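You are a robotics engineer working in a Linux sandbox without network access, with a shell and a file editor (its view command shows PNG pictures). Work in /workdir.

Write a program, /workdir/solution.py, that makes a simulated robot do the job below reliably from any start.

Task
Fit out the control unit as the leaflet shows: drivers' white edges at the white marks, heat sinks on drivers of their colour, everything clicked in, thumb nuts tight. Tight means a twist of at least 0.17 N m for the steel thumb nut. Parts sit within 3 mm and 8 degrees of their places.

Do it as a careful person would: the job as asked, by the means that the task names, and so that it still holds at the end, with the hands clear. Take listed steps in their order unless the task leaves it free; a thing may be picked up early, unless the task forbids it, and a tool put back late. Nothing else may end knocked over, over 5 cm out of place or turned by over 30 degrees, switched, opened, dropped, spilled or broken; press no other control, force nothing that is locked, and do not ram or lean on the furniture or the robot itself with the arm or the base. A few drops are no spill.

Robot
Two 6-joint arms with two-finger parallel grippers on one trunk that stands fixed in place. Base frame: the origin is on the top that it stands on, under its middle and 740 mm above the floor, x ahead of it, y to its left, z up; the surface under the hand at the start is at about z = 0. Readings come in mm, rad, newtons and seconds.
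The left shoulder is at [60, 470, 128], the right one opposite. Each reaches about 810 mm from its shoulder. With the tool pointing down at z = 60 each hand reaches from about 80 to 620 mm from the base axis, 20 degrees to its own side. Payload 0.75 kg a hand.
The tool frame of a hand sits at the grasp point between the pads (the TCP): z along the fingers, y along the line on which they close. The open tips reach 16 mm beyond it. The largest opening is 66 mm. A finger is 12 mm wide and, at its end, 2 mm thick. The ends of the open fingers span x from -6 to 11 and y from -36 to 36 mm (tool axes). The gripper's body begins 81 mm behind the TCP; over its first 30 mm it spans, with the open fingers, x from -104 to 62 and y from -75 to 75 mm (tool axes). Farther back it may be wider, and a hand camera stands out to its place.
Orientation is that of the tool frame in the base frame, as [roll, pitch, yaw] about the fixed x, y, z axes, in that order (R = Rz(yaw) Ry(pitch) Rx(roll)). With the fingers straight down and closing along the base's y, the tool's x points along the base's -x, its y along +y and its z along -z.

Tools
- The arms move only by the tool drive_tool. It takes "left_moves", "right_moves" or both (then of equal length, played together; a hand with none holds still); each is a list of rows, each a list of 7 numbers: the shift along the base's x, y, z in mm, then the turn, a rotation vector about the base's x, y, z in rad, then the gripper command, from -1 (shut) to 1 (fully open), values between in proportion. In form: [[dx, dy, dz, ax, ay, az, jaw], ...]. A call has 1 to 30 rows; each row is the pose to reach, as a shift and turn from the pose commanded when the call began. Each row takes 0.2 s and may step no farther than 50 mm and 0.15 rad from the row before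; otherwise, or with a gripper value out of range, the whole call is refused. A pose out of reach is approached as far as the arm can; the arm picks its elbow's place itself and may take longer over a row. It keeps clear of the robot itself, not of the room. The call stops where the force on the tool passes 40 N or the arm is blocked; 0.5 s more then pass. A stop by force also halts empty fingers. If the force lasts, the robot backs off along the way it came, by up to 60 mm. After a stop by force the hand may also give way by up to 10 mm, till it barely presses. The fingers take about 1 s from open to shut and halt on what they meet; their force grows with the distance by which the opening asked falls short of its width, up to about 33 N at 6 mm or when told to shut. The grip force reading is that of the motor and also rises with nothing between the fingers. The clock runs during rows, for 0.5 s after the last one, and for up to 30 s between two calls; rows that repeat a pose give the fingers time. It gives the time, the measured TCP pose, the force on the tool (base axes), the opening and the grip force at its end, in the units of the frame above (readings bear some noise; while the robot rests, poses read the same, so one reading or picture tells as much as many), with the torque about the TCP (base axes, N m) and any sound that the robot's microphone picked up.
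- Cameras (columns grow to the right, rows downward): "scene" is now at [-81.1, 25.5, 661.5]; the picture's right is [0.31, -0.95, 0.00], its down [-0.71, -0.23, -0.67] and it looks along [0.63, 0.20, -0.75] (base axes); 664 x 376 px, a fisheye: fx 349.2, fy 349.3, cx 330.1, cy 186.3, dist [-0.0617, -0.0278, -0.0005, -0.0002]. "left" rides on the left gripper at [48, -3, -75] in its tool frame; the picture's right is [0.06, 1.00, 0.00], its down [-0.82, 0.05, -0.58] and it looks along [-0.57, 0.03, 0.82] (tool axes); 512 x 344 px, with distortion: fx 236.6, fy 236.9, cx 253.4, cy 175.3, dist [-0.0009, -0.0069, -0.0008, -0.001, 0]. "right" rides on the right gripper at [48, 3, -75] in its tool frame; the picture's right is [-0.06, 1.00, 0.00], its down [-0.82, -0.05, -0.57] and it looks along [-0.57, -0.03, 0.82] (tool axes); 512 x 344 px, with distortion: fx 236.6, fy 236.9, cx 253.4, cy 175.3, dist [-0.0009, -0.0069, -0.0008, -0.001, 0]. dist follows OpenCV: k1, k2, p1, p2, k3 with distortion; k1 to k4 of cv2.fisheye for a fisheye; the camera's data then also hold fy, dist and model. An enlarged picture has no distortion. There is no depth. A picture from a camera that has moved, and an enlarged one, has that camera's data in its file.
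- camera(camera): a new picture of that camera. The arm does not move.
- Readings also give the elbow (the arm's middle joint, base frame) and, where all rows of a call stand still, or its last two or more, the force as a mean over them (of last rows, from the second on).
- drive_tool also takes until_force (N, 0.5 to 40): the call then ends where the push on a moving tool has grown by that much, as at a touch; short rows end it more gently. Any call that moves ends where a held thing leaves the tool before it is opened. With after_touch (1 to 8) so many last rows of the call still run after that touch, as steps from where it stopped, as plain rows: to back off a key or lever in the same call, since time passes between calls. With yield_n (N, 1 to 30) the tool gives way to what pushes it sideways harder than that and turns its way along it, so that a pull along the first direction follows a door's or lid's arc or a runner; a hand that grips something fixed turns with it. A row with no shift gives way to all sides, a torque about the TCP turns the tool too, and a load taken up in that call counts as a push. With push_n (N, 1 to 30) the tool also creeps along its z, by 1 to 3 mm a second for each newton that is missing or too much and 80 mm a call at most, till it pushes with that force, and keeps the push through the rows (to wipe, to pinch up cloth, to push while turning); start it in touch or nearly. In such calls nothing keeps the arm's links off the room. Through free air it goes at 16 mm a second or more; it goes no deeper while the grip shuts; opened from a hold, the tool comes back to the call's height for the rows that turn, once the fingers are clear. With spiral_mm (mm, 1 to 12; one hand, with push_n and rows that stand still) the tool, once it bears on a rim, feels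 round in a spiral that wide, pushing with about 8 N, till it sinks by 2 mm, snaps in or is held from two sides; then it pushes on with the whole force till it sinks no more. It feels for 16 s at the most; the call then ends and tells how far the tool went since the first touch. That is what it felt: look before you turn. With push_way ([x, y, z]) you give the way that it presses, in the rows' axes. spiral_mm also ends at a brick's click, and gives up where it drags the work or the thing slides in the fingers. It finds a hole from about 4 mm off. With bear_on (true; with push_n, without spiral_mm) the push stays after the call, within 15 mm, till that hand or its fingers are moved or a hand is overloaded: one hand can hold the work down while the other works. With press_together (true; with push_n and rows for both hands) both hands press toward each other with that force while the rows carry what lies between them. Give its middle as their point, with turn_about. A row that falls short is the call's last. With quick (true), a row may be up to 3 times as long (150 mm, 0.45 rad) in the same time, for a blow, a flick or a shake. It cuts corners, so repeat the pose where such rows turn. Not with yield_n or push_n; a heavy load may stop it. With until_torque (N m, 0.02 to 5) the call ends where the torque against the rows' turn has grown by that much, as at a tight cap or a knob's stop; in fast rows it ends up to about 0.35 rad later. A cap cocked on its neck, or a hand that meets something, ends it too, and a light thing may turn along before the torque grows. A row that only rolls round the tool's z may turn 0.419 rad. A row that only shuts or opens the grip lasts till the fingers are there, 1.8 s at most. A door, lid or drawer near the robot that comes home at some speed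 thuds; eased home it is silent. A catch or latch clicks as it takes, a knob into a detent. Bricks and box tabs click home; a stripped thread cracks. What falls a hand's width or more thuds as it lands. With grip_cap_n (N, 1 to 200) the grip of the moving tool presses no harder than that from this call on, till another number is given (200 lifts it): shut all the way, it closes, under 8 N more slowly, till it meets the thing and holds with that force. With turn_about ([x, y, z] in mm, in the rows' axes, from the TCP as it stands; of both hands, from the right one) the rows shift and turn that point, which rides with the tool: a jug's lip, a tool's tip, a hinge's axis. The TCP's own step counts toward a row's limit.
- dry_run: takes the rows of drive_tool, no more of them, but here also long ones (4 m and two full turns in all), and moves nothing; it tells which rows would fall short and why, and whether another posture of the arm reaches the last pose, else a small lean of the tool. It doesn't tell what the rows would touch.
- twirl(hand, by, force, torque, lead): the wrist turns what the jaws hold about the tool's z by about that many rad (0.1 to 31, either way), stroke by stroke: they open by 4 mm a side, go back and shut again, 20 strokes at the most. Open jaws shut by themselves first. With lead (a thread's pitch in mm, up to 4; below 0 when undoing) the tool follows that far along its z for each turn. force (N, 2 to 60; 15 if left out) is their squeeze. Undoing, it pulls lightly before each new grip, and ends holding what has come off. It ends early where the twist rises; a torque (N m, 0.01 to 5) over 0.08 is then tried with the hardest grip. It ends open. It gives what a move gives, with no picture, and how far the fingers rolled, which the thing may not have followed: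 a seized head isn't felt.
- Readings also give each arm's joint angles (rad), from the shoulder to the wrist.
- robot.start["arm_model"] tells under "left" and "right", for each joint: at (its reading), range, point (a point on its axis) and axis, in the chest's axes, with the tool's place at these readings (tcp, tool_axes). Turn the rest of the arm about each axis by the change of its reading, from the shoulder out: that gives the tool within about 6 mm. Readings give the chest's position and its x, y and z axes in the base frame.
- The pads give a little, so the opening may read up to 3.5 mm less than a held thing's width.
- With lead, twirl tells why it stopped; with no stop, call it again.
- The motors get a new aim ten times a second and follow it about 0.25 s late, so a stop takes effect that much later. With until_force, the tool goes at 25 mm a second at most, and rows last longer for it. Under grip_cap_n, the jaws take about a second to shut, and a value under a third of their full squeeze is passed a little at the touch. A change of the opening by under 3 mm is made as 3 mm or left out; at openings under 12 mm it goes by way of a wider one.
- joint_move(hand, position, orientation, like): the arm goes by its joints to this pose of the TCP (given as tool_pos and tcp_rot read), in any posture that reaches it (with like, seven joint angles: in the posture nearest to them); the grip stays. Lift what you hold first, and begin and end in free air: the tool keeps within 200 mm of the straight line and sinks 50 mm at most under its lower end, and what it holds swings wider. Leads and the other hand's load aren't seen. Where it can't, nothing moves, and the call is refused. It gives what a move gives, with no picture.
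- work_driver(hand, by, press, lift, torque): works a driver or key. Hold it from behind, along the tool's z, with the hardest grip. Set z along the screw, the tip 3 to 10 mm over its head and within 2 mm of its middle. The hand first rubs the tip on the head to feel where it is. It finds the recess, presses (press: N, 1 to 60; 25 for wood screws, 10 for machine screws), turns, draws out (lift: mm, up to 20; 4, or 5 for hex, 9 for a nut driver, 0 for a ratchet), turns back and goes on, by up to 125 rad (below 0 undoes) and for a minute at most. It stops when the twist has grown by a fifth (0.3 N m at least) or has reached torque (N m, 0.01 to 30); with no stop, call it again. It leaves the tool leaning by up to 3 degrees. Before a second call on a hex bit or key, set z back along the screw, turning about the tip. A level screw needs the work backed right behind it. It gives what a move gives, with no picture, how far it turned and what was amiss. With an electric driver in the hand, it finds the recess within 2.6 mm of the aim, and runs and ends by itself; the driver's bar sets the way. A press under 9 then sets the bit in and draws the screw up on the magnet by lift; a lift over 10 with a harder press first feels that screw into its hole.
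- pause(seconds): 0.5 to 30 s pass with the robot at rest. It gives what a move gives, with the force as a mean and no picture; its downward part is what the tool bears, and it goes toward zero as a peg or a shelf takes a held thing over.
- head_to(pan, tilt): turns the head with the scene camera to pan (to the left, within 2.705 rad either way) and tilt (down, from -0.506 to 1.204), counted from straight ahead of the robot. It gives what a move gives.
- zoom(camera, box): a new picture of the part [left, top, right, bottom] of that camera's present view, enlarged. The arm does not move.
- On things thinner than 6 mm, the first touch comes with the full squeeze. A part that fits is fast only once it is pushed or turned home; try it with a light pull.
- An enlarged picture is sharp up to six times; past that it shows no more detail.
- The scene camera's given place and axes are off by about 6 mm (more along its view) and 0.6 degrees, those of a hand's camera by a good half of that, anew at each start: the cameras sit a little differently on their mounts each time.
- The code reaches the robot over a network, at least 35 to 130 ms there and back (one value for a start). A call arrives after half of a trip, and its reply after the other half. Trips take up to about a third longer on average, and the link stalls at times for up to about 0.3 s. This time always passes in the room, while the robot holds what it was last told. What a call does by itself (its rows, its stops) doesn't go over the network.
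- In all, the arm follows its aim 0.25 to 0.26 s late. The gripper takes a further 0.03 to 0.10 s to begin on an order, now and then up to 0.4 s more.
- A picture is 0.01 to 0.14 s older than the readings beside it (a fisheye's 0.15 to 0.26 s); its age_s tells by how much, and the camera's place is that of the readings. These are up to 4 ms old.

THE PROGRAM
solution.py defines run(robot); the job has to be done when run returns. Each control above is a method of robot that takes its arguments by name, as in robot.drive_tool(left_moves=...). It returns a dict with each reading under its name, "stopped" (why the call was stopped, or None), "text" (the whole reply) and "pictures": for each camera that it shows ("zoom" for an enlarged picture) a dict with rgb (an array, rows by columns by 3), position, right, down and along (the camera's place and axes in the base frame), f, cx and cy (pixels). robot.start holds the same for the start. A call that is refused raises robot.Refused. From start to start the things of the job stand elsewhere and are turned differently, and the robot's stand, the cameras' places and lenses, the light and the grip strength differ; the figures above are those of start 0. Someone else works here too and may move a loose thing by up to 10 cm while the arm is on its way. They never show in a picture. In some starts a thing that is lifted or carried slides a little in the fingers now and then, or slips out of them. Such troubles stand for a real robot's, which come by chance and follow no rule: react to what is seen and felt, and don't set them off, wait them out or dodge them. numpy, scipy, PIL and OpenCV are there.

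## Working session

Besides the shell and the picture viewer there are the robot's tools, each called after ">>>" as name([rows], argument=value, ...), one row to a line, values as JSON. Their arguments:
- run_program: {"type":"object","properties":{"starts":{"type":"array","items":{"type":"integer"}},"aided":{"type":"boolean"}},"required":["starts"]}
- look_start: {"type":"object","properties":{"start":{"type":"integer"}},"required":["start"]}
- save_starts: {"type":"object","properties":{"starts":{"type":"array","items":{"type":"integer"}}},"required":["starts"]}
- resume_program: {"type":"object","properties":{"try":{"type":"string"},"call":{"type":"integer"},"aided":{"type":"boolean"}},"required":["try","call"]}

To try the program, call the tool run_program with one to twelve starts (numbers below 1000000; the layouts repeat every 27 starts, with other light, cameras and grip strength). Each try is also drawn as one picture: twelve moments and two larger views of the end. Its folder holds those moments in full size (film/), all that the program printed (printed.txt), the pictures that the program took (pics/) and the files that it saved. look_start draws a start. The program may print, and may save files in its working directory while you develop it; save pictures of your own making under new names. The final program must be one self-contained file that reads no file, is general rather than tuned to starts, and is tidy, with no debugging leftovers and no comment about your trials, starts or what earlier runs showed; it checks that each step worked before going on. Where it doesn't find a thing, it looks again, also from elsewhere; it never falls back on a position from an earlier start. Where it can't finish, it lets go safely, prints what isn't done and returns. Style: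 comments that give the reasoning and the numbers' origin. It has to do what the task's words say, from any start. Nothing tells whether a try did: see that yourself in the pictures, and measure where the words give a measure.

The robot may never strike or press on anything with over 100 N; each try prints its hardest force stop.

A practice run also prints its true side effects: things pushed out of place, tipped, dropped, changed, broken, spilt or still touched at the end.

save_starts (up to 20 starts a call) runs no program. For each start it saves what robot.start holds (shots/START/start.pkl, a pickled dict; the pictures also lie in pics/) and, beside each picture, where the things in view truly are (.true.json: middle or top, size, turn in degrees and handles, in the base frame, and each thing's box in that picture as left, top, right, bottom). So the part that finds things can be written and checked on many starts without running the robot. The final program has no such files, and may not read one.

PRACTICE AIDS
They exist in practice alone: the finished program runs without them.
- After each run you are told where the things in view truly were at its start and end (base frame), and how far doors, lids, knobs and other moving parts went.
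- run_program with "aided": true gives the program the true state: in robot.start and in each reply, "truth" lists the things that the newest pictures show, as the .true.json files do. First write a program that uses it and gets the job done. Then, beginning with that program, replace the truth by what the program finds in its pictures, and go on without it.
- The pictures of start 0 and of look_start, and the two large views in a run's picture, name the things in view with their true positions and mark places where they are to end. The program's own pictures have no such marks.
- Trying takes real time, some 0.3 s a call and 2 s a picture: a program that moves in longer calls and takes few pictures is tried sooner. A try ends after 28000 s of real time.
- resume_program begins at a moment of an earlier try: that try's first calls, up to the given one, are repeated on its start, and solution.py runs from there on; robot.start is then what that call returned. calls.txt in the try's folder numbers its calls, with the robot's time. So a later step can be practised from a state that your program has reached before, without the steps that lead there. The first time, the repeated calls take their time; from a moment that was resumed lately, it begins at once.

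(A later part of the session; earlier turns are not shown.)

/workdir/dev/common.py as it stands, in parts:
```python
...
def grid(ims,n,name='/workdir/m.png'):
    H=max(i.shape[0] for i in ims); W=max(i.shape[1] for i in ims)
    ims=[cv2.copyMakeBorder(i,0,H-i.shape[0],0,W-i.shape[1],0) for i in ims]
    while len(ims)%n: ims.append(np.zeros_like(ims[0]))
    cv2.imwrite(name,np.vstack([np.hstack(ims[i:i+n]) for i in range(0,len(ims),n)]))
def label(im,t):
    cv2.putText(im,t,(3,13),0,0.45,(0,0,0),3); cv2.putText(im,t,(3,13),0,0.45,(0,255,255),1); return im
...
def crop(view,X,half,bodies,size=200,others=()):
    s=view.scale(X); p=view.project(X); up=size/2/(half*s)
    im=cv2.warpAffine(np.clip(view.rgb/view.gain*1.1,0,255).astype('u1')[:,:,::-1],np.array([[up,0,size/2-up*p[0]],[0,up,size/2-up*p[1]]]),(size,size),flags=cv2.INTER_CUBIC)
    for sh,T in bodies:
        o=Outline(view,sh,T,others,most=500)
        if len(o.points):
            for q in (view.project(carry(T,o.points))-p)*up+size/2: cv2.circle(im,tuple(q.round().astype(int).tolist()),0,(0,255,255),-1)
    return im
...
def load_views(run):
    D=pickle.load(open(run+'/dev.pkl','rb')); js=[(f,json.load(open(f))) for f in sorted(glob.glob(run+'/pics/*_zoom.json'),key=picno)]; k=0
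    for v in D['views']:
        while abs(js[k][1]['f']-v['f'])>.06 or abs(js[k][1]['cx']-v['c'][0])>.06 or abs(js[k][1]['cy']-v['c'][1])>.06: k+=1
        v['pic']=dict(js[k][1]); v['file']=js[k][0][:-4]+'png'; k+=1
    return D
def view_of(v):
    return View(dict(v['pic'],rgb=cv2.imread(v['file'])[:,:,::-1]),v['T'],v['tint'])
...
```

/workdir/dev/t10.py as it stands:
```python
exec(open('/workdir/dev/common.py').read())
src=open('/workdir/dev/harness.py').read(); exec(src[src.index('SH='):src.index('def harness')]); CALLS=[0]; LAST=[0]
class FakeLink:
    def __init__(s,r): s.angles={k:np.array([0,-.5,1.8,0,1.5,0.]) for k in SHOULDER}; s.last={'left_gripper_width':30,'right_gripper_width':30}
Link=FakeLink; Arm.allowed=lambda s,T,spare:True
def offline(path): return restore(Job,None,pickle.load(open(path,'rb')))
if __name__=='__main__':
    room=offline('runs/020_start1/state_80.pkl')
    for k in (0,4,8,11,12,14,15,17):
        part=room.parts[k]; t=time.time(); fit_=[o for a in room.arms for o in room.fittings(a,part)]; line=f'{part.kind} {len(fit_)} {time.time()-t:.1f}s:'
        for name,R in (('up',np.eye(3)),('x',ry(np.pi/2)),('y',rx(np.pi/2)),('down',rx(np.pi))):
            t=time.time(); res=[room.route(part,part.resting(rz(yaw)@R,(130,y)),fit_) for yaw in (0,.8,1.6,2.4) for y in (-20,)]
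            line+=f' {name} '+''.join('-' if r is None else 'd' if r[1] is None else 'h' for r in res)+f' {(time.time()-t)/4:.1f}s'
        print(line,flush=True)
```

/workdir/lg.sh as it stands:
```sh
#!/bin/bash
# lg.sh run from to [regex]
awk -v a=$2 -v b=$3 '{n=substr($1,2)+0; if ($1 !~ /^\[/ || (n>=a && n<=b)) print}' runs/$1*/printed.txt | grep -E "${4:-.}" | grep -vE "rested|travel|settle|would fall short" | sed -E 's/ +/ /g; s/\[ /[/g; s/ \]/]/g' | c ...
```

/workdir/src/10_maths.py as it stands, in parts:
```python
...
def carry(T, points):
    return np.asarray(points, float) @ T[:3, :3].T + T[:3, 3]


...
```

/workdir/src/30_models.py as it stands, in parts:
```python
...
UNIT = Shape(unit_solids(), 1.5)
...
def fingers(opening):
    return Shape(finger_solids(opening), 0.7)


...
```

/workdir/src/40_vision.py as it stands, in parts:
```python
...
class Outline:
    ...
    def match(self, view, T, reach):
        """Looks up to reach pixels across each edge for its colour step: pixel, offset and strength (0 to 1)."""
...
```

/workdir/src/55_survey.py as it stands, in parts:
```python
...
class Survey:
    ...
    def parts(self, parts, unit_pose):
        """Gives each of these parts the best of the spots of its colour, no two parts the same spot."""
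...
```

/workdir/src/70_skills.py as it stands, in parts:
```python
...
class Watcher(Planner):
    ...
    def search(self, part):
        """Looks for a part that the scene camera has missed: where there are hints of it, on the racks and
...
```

```bash
cd /workdir && W=135 ./lg.sh 050_start5 505 690 '^\[' | grep -vE "trim|before|seated scores" | uniq | head -110
```

```text
[505] TRUE purple heat sink [54.15 37.14 66.37] yaw -1 tilt 0
[505] CHECKPOINT purple sink
[505] PLAN red fuse 3 right 1 21.92 22.68 left 0.0 0.09
[513] see red fuse 24 0.75 0.84 [412.94 -138.75 2.2] moved [1.43 -1.02 -0.54] tilt 1.15
[516] see red fuse 1 0.72 0.81 [412.56 -138.8 2.7] moved [-0.38 -0.05 0.5] tilt 4.12
[521] at part [0.39 0.27 1.46 0.45 3.64 0.07] [9.2, 8.9, -1.0]
[522] shut 17.5 29.8 [0.41 0.18 1.16 0.46 3.64 0.18]
[524] held red fuse 0.77 297 [1.32 0.03 -0.67 -0.05 -3.72 -0.21] opening 17.5
[528] held red fuse 0.73 302 [1.38 0.02 -1.22 -0.05 -2.93 -0.1] opening 17.5
[533] giver 0.69 466 [0.44 0.33 -1.8 -0.06 -0.46 0.26]
[533] given 0.51 219 [0.61 0.12 0.36 -0.35 -0.95 -0.23]
[537] giver 0.62 383 [-0.62 -0.05 -0. -0.18 -0.21 -0.02]
[537] given 0.41 188 [0.66 0.18 0.35 0.34 -2.26 -0.32]
[542] at part [0.06 0.07 0.06 1.1 -0.38 -0.08] [-2.7, 6.2, 1.4]
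[543] shut 3.9 30.0 [0.13 -1.26 0.37 1.36 -0.39 -0.07]
[547] held red fuse 0.65 161 [-0.32 -0.23 0.4 -1.2 -0.41 -0.28] opening 3.9
[550] miss [1.89 4.74 0. 2.63 -3.53 0.18] 36.22
[556] unit 0.81 324 [-0.3 -0.71 0.34 0.08 -0.09 0.02] z -0.08
[556] held red fuse 0.51 163 [-0.65 0.24 1.03 0.38 -1.15 0.02] opening 3.9
[556] held again 0.55 164 [-0.92 0.33 1.6 0.52 -1.7 -0.33]
[556] miss [0.34 -0.3 0. 0.85 -1.66 0.32] 4.39
[559] unit 0.85 342 [-0.09 0.26 -0.03 0.1 0.05 -0.08] z -0.11
[559] held red fuse 0.51 162 [-0.36 0.25 0.47 0.19 0.01 -0.25] opening 3.9
[559] held again 0.55 173 [-1.01 0.56 1.94 0.69 -2.13 -1.32]
[559] miss [0.26 0.34 0. -0.16 -0.09 -0.16] 4.78
[560] height [-0.15 0.89 6.91 -0.18 -0.05 -0.11] [-2.6, 2.7, 5.7]
[561] height [-0.44 1.08 6.21 -0.18 -0.06 -0.1] [-3.2, 6.2, 4.1]
[562] press 8 [0.5, -0.4, 8.6] [292.42 166.59 59.1]
[562] height [-0.42 1.21 5.92 -0.11 -0.14 -0.1] [0.5, -0.4, 8.6]
[564] SPIRAL t: 768.1
[564] height [2.96 3.21 3.7 -1.01 1.94 1.03] [-4.1, -2.6, 7.9]
[565] press 8 [-3.7, -4.9, 20.9] [290.49 170.07 56.7]
[566] HEARD snap
[566] press 13 [1.4, -9.9, 27.8] [290.4 170.04 54.]
[567] height [2.88 3.15 0.82 -1.01 1.99 -0.64] [-1.6, -7.9, 10.9]
[569] sounds ['snap']
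[570] unit 0.75 375 [-0.02 -0.06 -0.06 -0.08 0.03 0.01] z -0.24
[570] seated red fuse 0.65 269 [0.51 1.26 4.46 2.67 1.2 0.09]
[581] press 8 [-0.3, -2.5, 16.8] [287.25 168.16 64.91]
[582] press 14 [-0.6, -0.7, 19.0] [287.15 168.16 64.81]
[587] unit 0.8 443 [0.21 0.12 0.15 0.05 0.01 -0.02] z -0.09
[587] seated red fuse 0.57 264 [-0.42 1.68 9.72 -1.43 -1.48 -0.53]
[587] TROUBLE the red fuse has not clicked in
[590] PLAN red fuse 3 left 0 0.0 0.19 left 0.0 0.09
[594] see red fuse 24 0.17 0.11 [297.82 168.66 47.56] moved [9.24 -0.35 -16.96] tilt 21.39
[594] see red fuse 300 0.51 1.35 [284.25 169.3 68.79] moved [-4.33 0.29 4.27] tilt 12.81
[597] see red fuse 1 0.48 1.13 [286.54 169.5 65.18] moved [2.29 0.21 -3.61] tilt 12.62
[597] see red fuse 24 0.04 0.2 [288.89 165.11 44.49] moved [4.65 -4.19 -24.31] tilt 3.67
[597] see red fuse 300 0.55 1.14 [286.12 169.06 65.27] moved [1.87 -0.24 -3.52] tilt 18.2
[599] see red fuse 1 0.45 1.11 [286.73 169.56 66.08] moved [0.6 0.5 0.81] tilt 20.2
[599] see red fuse 24 0.15 0.27 [289.35 165.16 45.22] moved [3.23 -3.89 -20.05] tilt 2.58
[599] see red fuse 300 0.54 1.24 [290.77 169. 56.71] moved [4.65 -0.06 -8.56] tilt 4.52
[601] see red fuse 1 0.66 1.43 [288.68 169.88 60.02] moved [-2.08 0.88 3.31] tilt 7.07
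[601] see red fuse 24 0.18 0.18 [294.9 164.65 43.43] moved [4.13 -4.35 -13.28] tilt 3.63
[601] see red fuse 300 0.58 1.4 [289.63 169.78 57.01] moved [-1.14 0.79 0.3] tilt 2.4
[606] at part [-0.87 2.22 1.07 5.12 4.91 0.16] [1.0, -0.1, 3.9]
[607] shut 3.9 29.8 [-0.69 1.7 1.2 5.31 4.94 0.17]
[609] held red fuse 0.55 140 [-0.53 0.04 -0.91 -0.51 2.07 -0.5] opening 3.9
[609] held again 0.57 140 [-0.35 0.29 -1.17 -0.11 1.8 -1.42]
[610] miss [6.62 3.57 0.02 3.3 -4.24 -0.01] 35.2
[616] unit 0.85 265 [-0.99 -1.18 2.12 -0.16 0.55 -1.02] z 2.03
[616] held red fuse 0.49 133 [-0.91 0.08 -0.9 0.12 3.75 -0.51] opening 3.9
[616] held again 0.6 121 [2.86 0.22 -3.61 1.09 -5.94 0.29]
[616] miss [-0.19 0.22 0. -2.11 0.76 1.21] -0.54
[622] unit 0.34 275 [1.86 0.43 -2.06 -0.11 -1.55 0.29] z 1.48
[622] TROUBLE the unit is not where it was
[626] HEARD pop
[641] miss [4.18 2.15 -0. 6.02 -2.16 0.07] 38.73
[645] unit 0.83 273 [-0.86 0.38 -0.13 0.06 -0.1 0.17] z -0.13
[645] held red fuse 0.4 147 [0.11 0.18 0.28 0.17 -0.63 0.06] opening 3.9
[645] held again 0.61 139 [3.26 0.06 -4.49 -0.15 -6.57 -0.16]
[645] miss [0.07 0.17 0. 9.77 0.44 0.37] 2.0
[651] unit 0.82 332 [0.22 -0.25 -0.14 0.02 0.01 -0.04] z -0.27
[651] held red fuse 0.54 138 [0.39 -0.09 0.23 -0.28 -2.07 0.42] opening 3.9
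[651] held again 0.57 130 [2.04 -0.28 -0.83 -0.44 -4.89 1.43]
[651] miss [0.02 0.12 0. -0.23 0.55 0.22] 4.44
[652] height [-0.13 -0.38 7.18 -0.5 0.82 0.19] [-5.2, 2.1, 4.8]
[653] height [-0.13 -0.48 6.98 -0.5 0.82 0.19] [-4.7, 2.7, 6.1]
[654] press 8 [3.3, -2.0, 8.3] [322.92 365.76 65.04]
[654] height [-0.11 -0.38 6.88 -0.49 0.81 0.14] [3.3, -2.0, 8.3]
[656] STOPPED drive_tool stopped in row 2 (left hand): it sank and bears again, or is held from two sides; the commanded pose is now th
[656] height [0.63 4.68 1.4 -2.29 1.85 0.18] [1.3, -2.2, 6.1]
[657] press 8 [0.9, -2.9, 21.2] [317.67 366.15 59.29]
[658] press 13 [-0.4, -0.3, 17.4] [317.45 366.15 59.1]
[659] press 18 [5.2, -3.7, 26.6] [317.5 366.03 59.01]
[660] press 22 [6.4, -4.4, 29.1] [317.39 365.84 58.91]
[661] press 26 [8.1, -5.1, 30.7] [317.32 365.84 58.51]
[662] press 30 [11.5, -4.2, 33.5] [317.32 366.09 57.69]
[663] height [0.43 4.97 -0.38 -2.47 2.03 0.12] [-0.2, 0.1, 0.1]
[665] sounds []
[666] unit 0.8 314 [-0.65 -0.17 0.02 0.03 0.06 0.1] z -0.24
[666] seated red fuse 0.41 319 [-0.45 0.61 -0.6 -0.12 3.58 0.78]
[676] press 8 [-2.6, 0.6, 15.5] [327.14 364. 68.22]
[677] press 14 [4.2, -2.3, 18.1] [327.41 362.93 68.05]
[678] press 20 [8.3, -1.2, 20.0] [329.48 363.31 66.86]
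[679] HEARD snap
[679] press 26 [7.8, -0.4, 27.6] [329.94 364.71 64.28]
[684] unit 0.81 408 [-0.2 0.1 0.27 0.03 -0.03 0.08] z 0.03
[684] seated red fuse 0.53 294 [0.06 0.46 1.39 -1.56 -3.78 0.16]
[685] TRUE red blade fuse [-66.82 -16.09 55.09] yaw 0 tilt 3
[685] CHECKPOINT red fuse
[685] PLAN blue fuse 2 left 1 21.92 26.49 left 21.92 22.72
[689] see blue fuse 24 0.79 0.7 [466.95 -20.18 3.53] moved [2.43 -0.21 2.39] tilt 1.41
```

View /workdir/runs/050_start5/film.png

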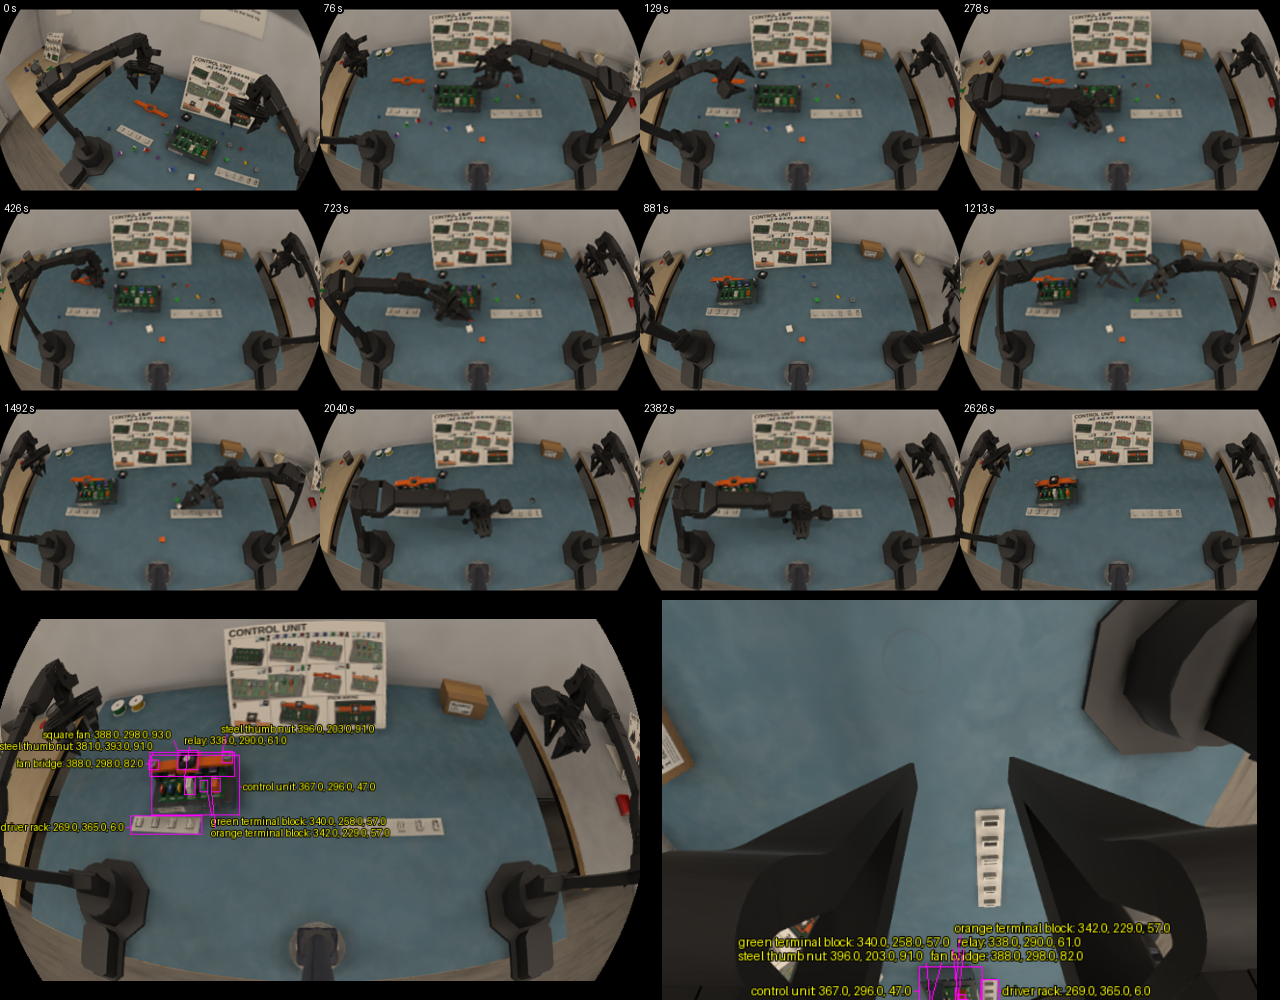

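```bash
cd /workdir && cat dev/t19.py; sed -n 1,200p dev/common.py | grep -E "^def |^import|^from|^exec"; cat src/30_models.py | sed -n 1,202p
```

```text
# t19 run state partidx calls: overlay of unit and held part
exec(open('/workdir/dev/t10.py').read().split("if __name__")[0])
run=sys.argv[1]; D=load_views(run); room=offline(sys.argv[2]); ims=[]
for call in map(int,sys.argv[3].split(',')):
    v=[v for v in D['views'] if v['call']==call][-1]; view=view_of(v); F=(fingers(round(v['opening']*2)/2),v['tool'])
    b=[(UNIT,v['unit']),F]+[(p.shape,v['unit']@p.seat) for p in room.parts if p.fitted]
    if v['held'] is not None: b.append((room.parts[v['held']].shape,v['tool']@v['grip']))
    ims.append(label(draw(view,b,1),str(call)))
grid(ims,2)
import pickle,glob,sys,time,json
def log(*a): print(*[np.round(x,2) if isinstance(x,(float,np.floating)) else x for x in a])
def camT(d): 
def draw(view,bodies,up=2,gain=1.3,others=()):
def grid(ims,n,name='/workdir/m.png'):
def label(im,t):
def refine_dims(build,P,free,views,Ts,others=None,rounds=4,reach=(6,4,3,2.5),sig=2.0,verbose=True):
def thin(sh,keep):
def refine2(solids,P,free,obs,Ts,reach=(6,4,3,2.5),sig=2.0,cut=None,spacing=.5,posereg=None,T0=None):
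def myname(n):
def crop(view,X,half,bodies,size=200,others=()):
def picno(f): return int(f.split('/')[-1].split('_')[0])
def load_views(run):
def view_of(v):
def load_plan(run,k=0):

# ------------------------------------------------------------------ the things of the job
# All sizes were measured from close pictures. A part's origin is the middle of the face that it sits on
# when it is fitted, with z up and x along the unit.

PCB_TOP, POST_TOP, STUD_TOP = 42.2, 76.2, 94.0
BACK_ROW, FRONT_ROW, POST_X = 22.0, -30.0, 95.0
# The leaflet's order, from the unit's -x end.
DRIVER_X = {'red': -54.0, 'green': -18.0, 'blue': 18.0, 'purple': 54.0}
FUSE_X = {'red': -70.0, 'blue': -47.0, 'yellow': -24.0}
RELAY_X = 4.0
BLOCK_X = {'green': 36.0, 'orange': 65.0}
SOCKET_TOP = {'driver': 50.65, 'fuse': 52.15, 'relay': 51.2, 'block': 53.2}
CHIP_TOP, CHIP_Y, BRIDGE_TOP, NUT_TOP = 7.4, 1.5, 8.8, 13.0
SIDES = (-1, 1)


def unit_solids():
    def socket(kind, x, y, width, depth, paint):
        return box(about(x, width), about(y, depth), (PCB_TOP, SOCKET_TOP[kind]), paint)

    solids = [box(210, 130, (6, 37.1), 'case'), box(170, 112.1, (39.6, PCB_TOP), 'pcb'),
              box(10, about(-6, 10), (PCB_TOP, 42.9), 'black'), socket('relay', RELAY_X, FRONT_ROW, 16.2, 28.1, 'white')]
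    for x in DRIVER_X.values():
        solids += [socket('driver', x, BACK_ROW, 20, 24, 'black'), box(about(x, 14.3), (4.85, 8.1), (PCB_TOP, 42.4), 'white')]
    solids += [socket('fuse', x, FRONT_ROW, 9, 22, 'black') for x in FUSE_X.values()]
    solids += [socket('block', x, FRONT_ROW, 14.1, 25.1, colour) for colour, x in BLOCK_X.items()]
    for side in SIDES:
        solids += [box(about(side * POST_X, 16), about(BACK_ROW, 30), (36, POST_TOP), 'case', 0.9),
                   disc(side * POST_X, BACK_ROW, 5.8, (POST_TOP, STUD_TOP), 'white', 12)]
        solids += [disc(side * 80, y, 5, (PCB_TOP, 43.6), 'steel', 10) for y in (-51, 51)]
    return solids


def driver_solids(colour):
    solids = [box(18, (-12.45, 12.5), (4, 5.4), colour), box(16.9, (-12.5, -8.73), (3.99, 5.85), 'white'),
              box(8.9, about(CHIP_Y, 8.9), (5.4, CHIP_TOP), 'black')]
    for side in SIDES:
        solids += [box(about(side * 6.35, 4.3), 23.6, (0, 4), colour)]
        solids += [box(about(side * 6.35, 0.65), about((k - 3.5) * 2.54, 0.65), (-5.8, 0), 'brass') for k in range(8)]
    return solids


def sink_solids(colour):
    return [box(14, 14, (0, 3.6), colour)] + [box(14, about(y, 2.4), (3, 13), colour) for y in (-5.8, 0, 5.8)]


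def fuse_solids(colour):
    return [box(4, 18, (0, 11), colour, 0.6), box(5, 19, (10.4, 12.4), colour, 0.3)] + [
        box(0.6, about(side * 4.7, 5.3), (-6.6, 0), 'brass') for side in SIDES]


def relay_solids(colour):
    return [box(14, 28, (0, 24), colour, 0.8)] + [box(about(side * 3.2, 0.6), about((k - 1.5) * 5.85, 2.6), (-5.8, 0), 'brass')
                                                   for side in SIDES for k in range(4)]


def block_solids(colour):
    return [box(12, 22, (0, 15), colour, 0.8), box(7, 18, (-7.8, 1), colour, 0.5)] + [
        disc(0, y, 3, (14, 15.05), 'white', 8, decal=True) for y in (-7.5, -2.5, 2.5, 7.5)]


def bridge_solids(colour):
    solids, top = [], (BRIDGE_TOP - 1, BRIDGE_TOP + 0.02)
    for s in SIDES:
        solids += [box((s * 28, s * 106), 26, (0, BRIDGE_TOP), colour), disc(s * POST_X, 0, 6.8, top, 'hole', 16, decal=True)]
        for t in SIDES:
            solids += [box((s * 21.9, s * 24.8), (t * 13, t * 24.8), (top[0], 13), colour),
                       box((s * 13, s * 20.5), (t * 21.9, t * 24.8), (top[0], 13), colour)]
    # The plate in the middle, as wedges round its hole.
    ways = [np.array([np.cos(a), np.sin(a)]) for a in np.arange(17) * np.pi / 8]
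    for pair in zip(ways, ways[1:]):
        ring = [p for way in pair for p in (17.2 * way, way / np.abs(way).max() * [28, 25])]
        solids.append(Solid([(*p, z) for p in ring for z in (0, BRIDGE_TOP)], colour))
    return solids


def nut_solids(colour):
    """Its polished sides mirror the mat."""
    return [disc(0, 0, 23.2, (12, NUT_TOP + 0.02), colour, decal=True), disc(0, 0, 23.1, (4.5, 12.5), 'mat'),
            disc(0, 0, 13.5, (0, 5), 'mat', 12), disc(0, 0, 6.55, (12, NUT_TOP + 0.04), 'hole', 16, decal=True)]


def fan_solids(colour):
    return [box(40, 40, (0, 15), colour, 0.4), disc(0, 0, 17.3, (14, 15.02), 'white', decal=True)]


def rack(length, sockets):
    """The parts came in two racks. sockets: x, width, depth, height, and the middles and width of its slots."""
    solids = [box(length, 44.5, (0, 2.5), 'white')]
    for x, width, depth, top, slots, slot in sockets:
        solids += [box(about(x, width), depth, (1, top), 'white')]
        solids += [box(about(x + dx, slot), depth - 4, (top - 1, top + 0.02), 'case', decal=True) for dx in slots]
    return Shape(solids, 1.5)


UNIT = Shape(unit_solids(), 1.5)
RACK_SEATS = [shift(x, 0, 11) for x in (-72, -24, 24, 72)]
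DRIVER_RACK = rack(191, [(T[0, 3], 20, 24, 11, (-6.35, 6.35), 2) for T in RACK_SEATS])
FUSE_RACK = rack(237, [(x, 9, 22, 12.5, (0,), 2.5) for x in (-99.5, -61, -22.5)] + [(17.5, 16, 28, 11.5, (-3.2, 3.2), 2.5)]
                 + [(x, 14, 25, 13.5, (0,), 8.5) for x in (61, 102.5)])
# The leaflet is an A3 board that leans back by 30 degrees; its origin is the middle of its foot.
LEAFLET = Shape([Solid([(x, y, z) for y in (-210, 210) for x, z in ((0, 0), (150, 257), (200, 0))], 'white')], 6)
ARM_BASE = Shape([disc(0, 0, 220, (0, 22), 'case', 12), disc(0, 0, 150, (0, 190), 'case', 12), box((-220, 0), 130, (0, 90), 'case')], 8)
HEAD_POST = Shape([disc(5, 0, 110, (0, 12), 'steel', 12),
                   Solid([(x, y, z) for y in (-40, 40) for x, z in ((-40, 0), (45, 0), (-120, 400), (-40, 400))], 'case')], 8)
LYING = ry(np.pi / 2)


class Part:
    """A part of the job. seat is its place in the unit's frame; T is where it is, None while that is unknown."""

    def __init__(self, kind, colour, solids, seat, turns=2, lying=False):
        self.kind, self.colour, self.name = kind, colour, f'{colour} {kind}'
        self.shape, self.seat, self.lying = Shape(solids(colour), 1.0 if kind == 'bridge' else 0.5), seat, lying
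        self.turns = turns      # so many turns about its z leave it looking the same
        self.T, self.fitted, self.on_stud = None, False, False
        self.hints = []                             # places where it may be
        self.failures = collections.Counter()       # by arm and grasp
        # At this height above its seat it first meets something: with its pins, or on the studs or the lugs.
        self.rim = {'bridge': STUD_TOP - POST_TOP, 'nut': STUD_TOP - POST_TOP - BRIDGE_TOP, 'fan': 4.2}.get(kind, -self.shape.low[2])

    def twins(self, T):
        return [T @ pose(rz(2 * np.pi * k / self.turns)) for k in range(self.turns)]

    def turned_like(self, T, like):
        """The same thing as at T, described by the pose that is nearest to like."""
        M = T[:3, :3].T @ like[:3, :3]
        angle, period = np.arctan2(M[1, 0] - M[0, 1], M[0, 0] + M[1, 1]), 2 * np.pi / self.turns
        return T @ pose(rz(angle if self.kind == 'nut' else period * round(angle / period)))

    def resting(self, R, spot):
        """Its pose when it is turned by R and rests on the level of that spot, with its middle over it."""
        middle = R @ self.shape.middle
        return pose(R, (spot[0] - middle[0], spot[1] - middle[1], spot[2] - (self.shape.corners @ R[2]).min()))

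    def usual_poses(self, spot):
        yaws = np.arange(0, 360 / (1 if self.lying else self.turns), 6 if self.kind == 'bridge' else 15) * DEG
        return [self.resting(rz(yaw) @ (LYING if self.lying else np.eye(3)), spot) for yaw in yaws]

    def any_poses(self, spot):
        """Rotations some 25 degrees apart."""
        ups = [(0, 0), (np.pi, 0)] + [(lean * DEG, a) for lean, n in ((25, 6), (55, 10), (90, 12), (135, 8))
                                      for a in np.arange(0, 2 * np.pi / self.turns - 0.01, 2 * np.pi / n)]
        return [self.resting(rz(yaw) @ ry(lean) @ rz(a), spot) for lean, a in ups for yaw in np.arange(0, 360, 24) * DEG]


def spot_under(place, unit_pose):
    """The spot on the table, or on the unit's board, under a place."""
    on_unit = (np.abs(carry(inv(unit_pose), place)[:2]) < UNIT.high[:2]).all()
    return np.array([place[0], place[1], PCB_TOP * on_unit])


def parts_in_order():
    """The leaflet's steps 2 to 9."""
    on_driver, on_bridge = SOCKET_TOP['driver'] + CHIP_TOP, POST_TOP + BRIDGE_TOP
    return [
        *(Part('driver', c, driver_solids, shift(x, BACK_ROW, SOCKET_TOP['driver']), 1) for c, x in DRIVER_X.items()),
        *(Part('sink', c, sink_solids, shift(x, BACK_ROW + CHIP_Y, on_driver)) for c, x in DRIVER_X.items()),
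        *(Part('fuse', c, fuse_solids, shift(x, FRONT_ROW, SOCKET_TOP['fuse']), lying=True) for c, x in FUSE_X.items()),
        Part('relay', 'white', relay_solids, shift(RELAY_X, FRONT_ROW, SOCKET_TOP['relay']), lying=True),
        *(Part('block', c, block_solids, shift(x, FRONT_ROW, SOCKET_TOP['block']), lying=True) for c, x in BLOCK_X.items()),
        Part('bridge', 'orange', bridge_solids, shift(0, BACK_ROW, POST_TOP)),
        *(Part('nut', 'steel', nut_solids, shift(side * POST_X, BACK_ROW, on_bridge), 12) for side in SIDES),
        Part('fan', 'black', fan_solids, shift(0, BACK_ROW, on_bridge), 4)]


# ------------------------------------------------------------------ the hand, in its tool frame

TIP = np.array([3.3, 0.0, 16.0])        # the middle between the fingers' ends, which are 10 mm wide


def finger_solids(opening):
    """Each finger is an A-frame. From its end, the inner face falls back by 0.10 mm a mm and the outer by 0.46."""
    solids = []
    for side in SIDES:
        def prism(*corners):
            return Solid([(x, side * (opening / 2 + y), z) for x, z in corners
                          for y in (0.103 * (16 - max(z, -34)), 1.8 + 0.455 * (16 - max(z, -34)))], 'finger')

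        solids += [prism((3.3, 16), (8.3, 16), (17.9, -34), (8.2, -34), (2, -1.5)),
                   prism((3.3, 16), (-1.7, 16), (-20.1, -34), (-9.9, -34), (2, -1.5)),
                   prism((17.9, -34), (8.2, -34), (19, -58), (27, -60), (29, -52), (27, -46)),
                   prism((-20.1, -34), (-9.9, -34), (-18, -58), (-28, -58)), prism((-27, -56), (26, -56), (22, -70), (-22, -70))]
    return solids


@functools.cache
def fingers(opening):
    return Shape(finger_solids(opening), 0.7)


# Rail, camera, empty camera mount and wrist, each a little larger than it shows in pictures.
HAND_BODY = Shape([box((-28, 30), 152, (-112, -68), 'black'), box((25, 64), 40, (-115, -64), 'black'),
                   box((-105, -20), 56, (-140, -80), 'black'), box(70, 84, (-235, -112), 'black')], 8)


@functools.cache
def hand_points(opening):
    """Points on the fingers, and on the rest of the hand."""
    on_fingers = fingers(2).edge_at[::5]
    return on_fingers + np.outer(np.sign(on_fingers[:, 1]), [0, opening / 2 - 1, 0]), HAND_BODY.edge_at
```

```bash
cd /workdir && cat > dev/t19.py <<'E'
# t19 run state calls [partidx]: crops round the held part (or round that part's seat), raw and with overlay
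exec(open('/workdir/dev/t10.py').read().split("if __name__")[0])
run=sys.argv[1]; D=load_views(run); room=offline(glob.glob(f'/workdir/runs/{run}*/state_{sys.argv[2]}.pkl')[0]); ims=[]
half=float(sys.argv[5]) if len(sys.argv)>5 else 22
for call in map(int,sys.argv[3].split(',')):
    v=[v for v in D['views'] if v['call']==call][-1]; view=view_of(v); F=(fingers(round(v['opening']*2)/2),v['tool'])
    b=[(UNIT,v['unit']),F]+[(p.shape,v['unit']@p.seat) for p in room.parts if p.fitted]
    if v['held'] is not None: b.append((room.parts[v['held']].shape,v['tool']@v['grip']))
    else: p=room.parts[int(sys.argv[4])]; b.append((p.shape,v['unit']@p.seat))
    X=carry(b[-1][1],b[-1][0].middle)
    ims+=[label(crop(view,X,half,[],300),str(call)),crop(view,X,half,b,300)]
grid(ims,4)
E
sed -n '/^def crop/,/^def picno/p' dev/common.py; rm -f m.png; python3 dev/t19.py 050_start5 505 547,559,570,587,651,684 8
```

```text
def crop(view,X,half,bodies,size=200,others=()):
    s=view.scale(X); p=view.project(X); up=size/2/(half*s)
    im=cv2.warpAffine(np.clip(view.rgb/view.gain*1.1,0,255).astype('u1')[:,:,::-1],np.array([[up,0,size/2-up*p[0]],[0,up,size/2-up*p[1]]]),(size,size),flags=cv2.INTER_CUBIC)
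    for sh,T in bodies:
        o=Outline(view,sh,T,others,most=500)
        if len(o.points):
            for q in (view.project(carry(T,o.points))-p)*up+size/2: cv2.circle(im,tuple(q.round().astype(int).tolist()),0,(0,255,255),-1)
    return im
def picno(f): return int(f.split('/')[-1].split('_')[0])Traceback (most recent call last):
  File "/workdir/dev/t19.py", line 3, in <module>
    run=sys.argv[1]; D=load_views(run); room=offline(glob.glob(f'/workdir/runs/{run}*/state_{sys.argv[2]}.pkl')[0]); ims=[]
                       ~~~~~~~~~~^^^^^
  File "<string>", line 115, in load_views
FileNotFoundError: [Errno 2] No such file or directory: '050_start5/dev.pkl'
```

View /workdir/m.png

```text
The path /workdir/m.png does not exist. Please provide a valid path.
```

```bash
cd /workdir && sed -i "s#^run=sys.argv\[1\]; D=load_views(run); room=offline(glob.glob(f'/workdir/runs/{run}\*/state_{sys.argv\[2\]}.pkl')\[0\])#run=glob.glob(f'/workdir/runs/{sys.argv[1]}*')[0]; D=load_views(run); room=offline(f'{run}/state_{sys.argv[2]}.pkl')#" dev/t19.py; rm -f m.png; python3 dev/t19.py 050_start5 505 547,559,570,587,651,684 8
```

```text
(no output)
```

View /workdir/m.png

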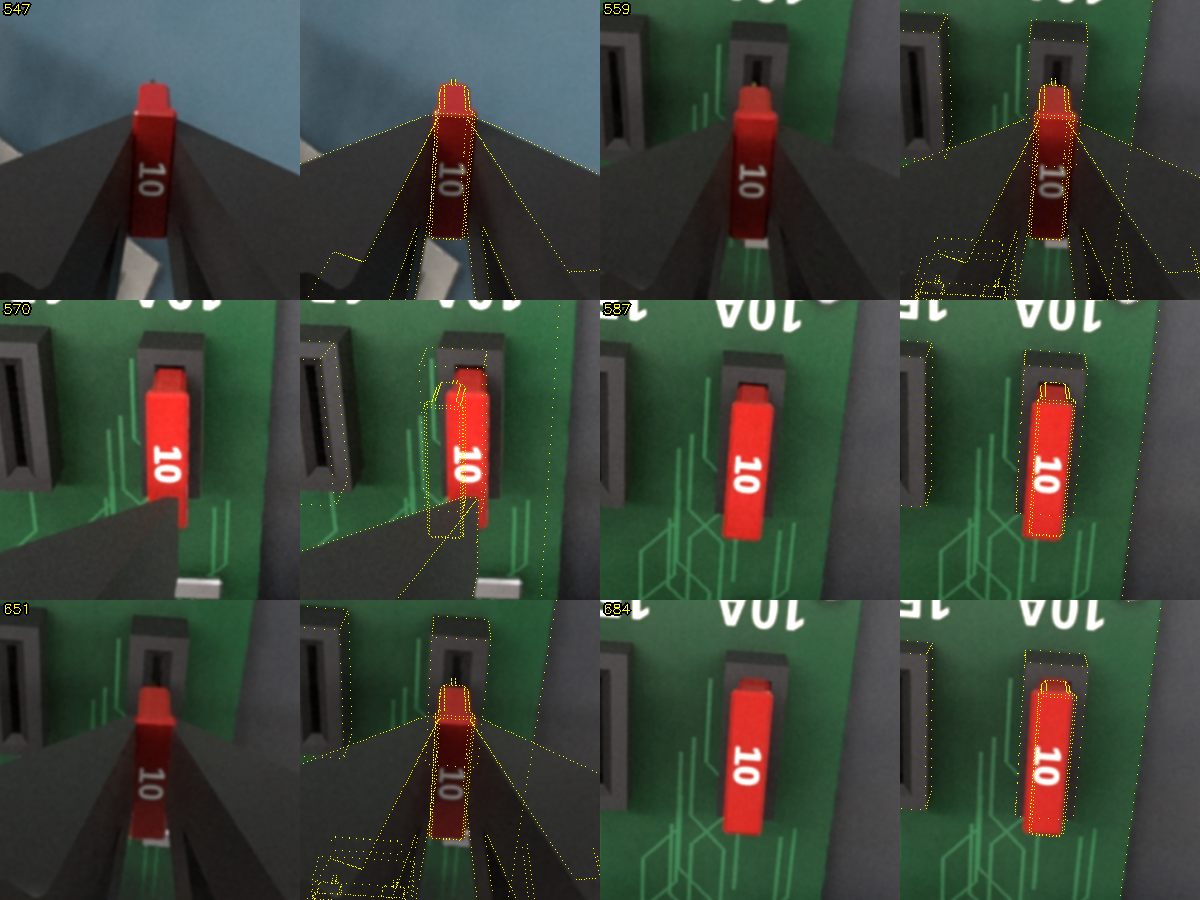

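```bash
cd /workdir && cat > dev/ins.py <<'E'
import re,sys,glob,numpy as np
def vec(s): return np.array(s.strip('[] ').replace(',',' ').split(),float)
for run in sorted(glob.glob(f'/workdir/runs/{sys.argv[1]}*')):
    print('==',run[-12:]); part=None; cur=None; miss=None; out=[]
    for l in open(run+'/printed.txt'):
        m=re.match(r'\[(\d+)\]\s+(.*)',l)
        if not m: continue
        c,t=int(m[1]),m[2]
        if t.startswith('PLAN'): part=' '.join(t.split()[1:3])
        if t.startswith('miss'): miss=(vec(re.search(r'\[.*?\]',t)[0]),float(t.split()[-1])); cur=None
        if t.startswith('TRUEMISS'): true=t[9:]
        if t.startswith('height'):
            if cur is None: cur=dict(c=c,part=part,miss=miss,h=[],sp=None,snap=None,true=globals().pop('true','')); out.append(cur)
            cur['h'].append(vec(re.search(r'\[.*?\]',t)[0]))
        if cur is not None:
            if t.startswith('SPIRAL') or 'sank and bears' in t: cur['sp']=len(cur['h'])
            if 'HEARD' in t and 'snap' in t and cur['snap'] is None: cur['snap']=c
            if t.startswith('press'): cur['f']=t.split()[1]
            if t.startswith('sounds'): cur['done']=1; cur['F']=cur.get('f')
            if t.startswith('seated '+str(part)) and 'seat' not in cur: cur['seat']=t.split()[3]+' '+' '.join('%.1f'%x for x in vec(re.search(r'\[.*?\]',t)[0])[:5])
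    f=lambda v:' '.join('%.1f'%x for x in v)
    for e in out:
        if len(sys.argv)>2 and not re.search(sys.argv[2],e['part']): continue
        print(e['c'],e['part'],'hov %.0f'%e['miss'][1],'1st',f(e['h'][0]),('| SPIRAL '+f(e['h'][e['sp']-1][:3])+' > '+f(e['h'][min(e['sp'],len(e['h'])-1)][:3])) if e['sp'] else '','| end',f(e['h'][-1][:3]),'snap' if e['snap'] else 'NO',e.get('F'),'|',e.get('seat',''),e['true'])
E
python3 dev/ins.py 050 "fuse|relay|block|nut"; python3 dev/ins.py 050 "driver|sink|fan|bridge" | grep -E "SPIRAL|NO|=="
```

```text
== /050_start12
839 blue fuse hov 3 1st 0.1 -0.0 6.3 -0.4 -0.4 -0.2 | SPIRAL 0.0 -0.0 5.5 > 1.8 -2.6 3.8 | end 1.8 -3.1 0.9 snap 22 | 0.59 0.4 -0.6 0.8 0.4 -0.0 
955 white relay hov 3 1st 0.1 0.5 6.4 0.5 0.4 -0.1 | SPIRAL 0.2 0.4 5.8 > 0.9 -1.3 4.2 | end 0.9 -3.3 1.2 snap 22 | 0.6 0.3 -0.7 2.4 6.8 0.1 
1054 green block hov 3 1st 0.1 0.4 7.0 0.8 0.1 0.1  | end 0.1 0.1 0.2 snap 18 | 0.7 0.1 -0.2 0.6 -0.3 0.1 
1121 orange block hov 3 1st -0.8 1.2 6.9 0.9 -0.0 0.1 | SPIRAL -0.5 1.3 6.5 > -0.1 0.8 -0.1 | end -0.1 0.8 -0.1 snap 8 | 0.66 0.0 0.0 0.5 0.4 -0.0 
1219 steel nut hov 7 1st 0.5 0.9 7.1 0.3 -0.2 0.1  | end 0.5 0.9 7.1 NO None |  
1353 steel nut hov 2 1st -0.4 -0.1 6.5 0.1 -0.0 0.0  | end -0.4 -0.1 6.5 NO None |  
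== /050_start13
733 red fuse hov 4 1st -0.1 0.8 6.5 0.5 0.4 -0.2 | SPIRAL -0.2 0.5 5.2 > 1.9 -8.0 2.2 | end 2.6 -9.8 0.2 snap 22 |  
831 red fuse hov 2 1st -0.2 0.2 7.0 -0.3 -0.0 0.0 | SPIRAL -0.2 -0.2 6.1 > -1.3 7.3 1.3 | end -1.2 5.8 -5.5 snap 18 | 0.53 -0.6 1.3 0.6 -6.8 3.2 
960 blue fuse hov 3 1st 0.0 0.4 6.7 0.7 -0.3 0.8 | SPIRAL -0.0 0.5 5.3 > 0.3 -1.3 1.8 | end 0.3 -1.2 0.6 snap 13 | 0.55 0.2 -0.6 1.4 0.9 0.4 
1020 yellow fuse hov 6 1st -0.1 -0.8 5.4 -0.1 -0.1 0.2  | end 0.1 -0.2 2.9 NO 30 | 0.36 0.2 0.0 7.0 0.4 0.8 
1135 yellow fuse hov 3 1st 0.2 -1.0 5.7 0.1 0.3 0.0 | SPIRAL 0.0 -1.1 4.7 > 1.0 -2.1 0.4 | end 1.0 -2.1 0.4 snap 8 | 0.68 -0.1 0.5 0.9 -1.1 0.4 
1434 green block hov 4 1st 0.0 -0.2 6.8 0.2 -0.6 0.0  | end -0.1 -0.0 0.5 snap 18 | 0.67 0.0 -0.2 0.7 -0.2 0.1 
== s/050_start3
612 red fuse hov 1 1st 0.1 0.7 8.1 -0.8 -1.6 0.5 | SPIRAL -0.3 0.3 6.8 > 0.5 -4.4 5.3 | end 0.0 -8.6 -0.2 snap 22 | 0.38 -0.3 -0.2 0.1 -0.3 0.5 
724 blue fuse hov 5 1st -0.2 -0.5 5.8 -0.1 0.3 0.4 | SPIRAL -0.1 -0.5 4.4 > 4.2 3.2 1.2 | end 4.1 3.7 -0.5 snap 8 | 0.53 0.2 0.4 1.3 1.4 -0.8 
783 yellow fuse hov -2 1st 0.1 0.3 4.1 -0.7 0.4 -1.0  | end 0.3 -0.3 2.4 snap 30 | 0.64 0.1 -0.3 2.9 -3.6 0.5 
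878 white relay hov 4 1st 0.0 -0.5 6.5 -0.5 0.3 0.1 | SPIRAL 0.1 -0.6 6.0 > 2.3 1.7 3.1 | end 2.1 1.0 0.2 snap 8 | 0.66 0.3 -0.1 1.1 -0.2 3.3 
941 green block hov -0 1st 0.5 0.3 6.9 -0.8 -0.6 0.5 | SPIRAL 0.5 0.3 6.8 > 0.5 0.7 1.4 | end 0.7 0.8 0.4 snap 18 | 0.63 0.0 -0.3 0.6 -0.1 -0.1 
994 orange block hov 4 1st 0.4 0.6 6.4 0.0 0.8 -0.2 | SPIRAL 0.2 0.4 6.2 > -0.7 -0.7 0.9 | end -0.8 0.1 -0.2 snap 18 | 0.57 0.1 0.2 0.5 -0.0 -0.6 
1073 steel nut hov 9 1st -0.9 -0.2 9.4 0.5 -0.2 0.0 | SPIRAL -1.0 -0.3 9.3 > -0.1 -3.1 6.5 | end -0.1 -3.1 6.5 NO None |  
1278 steel nut hov 6 1st 0.1 0.1 6.9 -0.2 0.2 -0.2  | end 0.1 0.1 6.9 NO None |  
== s/050_start5
560 red fuse hov 5 1st -0.1 0.9 6.9 -0.2 -0.1 -0.1 | SPIRAL -0.4 1.2 5.9 > 3.0 3.2 3.7 | end 2.9 3.1 0.8 snap 13 | 0.65 0.5 1.3 4.5 2.7 1.2 
652 red fuse hov 4 1st -0.1 -0.4 7.2 -0.5 0.8 0.2 | SPIRAL -0.1 -0.4 6.9 > 0.6 4.7 1.4 | end 0.4 5.0 -0.4 snap 30 | 0.41 -0.5 0.6 -0.6 -0.1 3.6 
837 blue fuse hov 3 1st 0.2 -0.2 6.8 0.5 -0.3 0.5 | SPIRAL 0.1 -0.5 5.2 > -0.8 -3.4 2.7 | end -0.8 -3.5 0.3 snap 13 | 0.44 -0.3 -0.3 0.8 1.5 -0.5 
930 yellow fuse hov 2 1st 0.3 0.1 5.5 -0.4 0.1 -0.1 | SPIRAL 0.0 0.0 4.5 > 0.9 1.4 2.5 | end 1.0 1.3 -0.2 snap 8 | 0.68 0.2 0.3 0.3 1.4 0.0 
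984 white relay hov 5 1st 0.0 1.0 5.7 0.9 -0.4 0.4 | SPIRAL 0.0 0.9 5.3 > 0.0 -1.3 3.1 | end -0.0 -7.7 -3.4 snap 30 | 0.45 0.1 -1.2 3.5 10.3 -0.3 
1064 green block hov 3 1st 0.1 -0.0 5.4 0.2 0.6 0.5  | end 0.1 -0.0 -0.1 snap 18 | 0.54 -0.1 0.1 0.0 0.3 0.2 
1116 orange block hov 6 1st -0.8 -0.1 5.7 -0.1 0.0 0.1  | end -0.2 -0.5 -0.4 snap 13 | 0.55 0.1 -0.4 -0.3 -1.1 -0.2 
1296 steel nut hov 1 1st -0.6 0.5 8.5 0.2 1.1 0.0  | end -0.3 0.4 6.9 NO None |  
1448 steel nut hov 3 1st 1.0 -0.7 6.6 0.1 -0.4 0.2  | end 1.0 -0.7 6.6 NO None |  
== /050_start12
304 green driver hov 3 1st -0.7 0.9 6.5 0.4 0.4 -0.0 | SPIRAL -0.8 0.3 5.2 > -0.1 0.0 -0.1 | end -0.1 0.0 -0.1 snap 8 | 0.93 0.1 -0.2 1.7 -1.3 0.7 
1153 orange bridge hov 4 1st -0.7 0.6 15.4 0.6 0.3 0.1  | end -0.3 0.3 -0.4 NO None | 0.73 0.0 0.3 0.3 -0.4 -0.2 
== /050_start13
1923 orange bridge hov 3 1st -0.4 0.0 12.6 -0.7 -0.3 -0.0  | end -0.4 -0.1 -0.4 NO None | 0.78 -0.2 0.4 -0.0 -0.3 -0.1 
== s/050_start3
174 red driver hov 9 1st -1.0 -0.7 5.9 0.6 0.5 0.1 | SPIRAL -0.3 -0.8 4.5 > 1.5 1.8 0.8 | end 1.1 1.4 -0.8 snap 13 | 0.75 0.0 0.3 1.4 -1.7 0.1 
1029 orange bridge hov 2 1st -0.7 0.2 12.9 0.3 0.2 -0.1  | end -0.6 -0.1 -0.6 NO None | 0.7 -0.2 0.2 -0.1 0.3 -0.1 
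== s/050_start5
97 red driver hov 9 1st -0.8 -0.5 6.1 -1.0 0.8 0.2 | SPIRAL -0.7 -0.6 5.9 > -0.5 -1.2 1.3 | end -0.3 -1.3 -0.4 snap 8 | 0.79 0.1 -0.7 1.5 -0.3 -0.4 
1189 orange bridge hov 2 1st -0.1 0.0 16.2 -0.2 0.5 -0.0  | end 0.1 -0.1 -0.7 NO None | 0.69 0.2 0.7 -0.6 -0.3 0.2 
```

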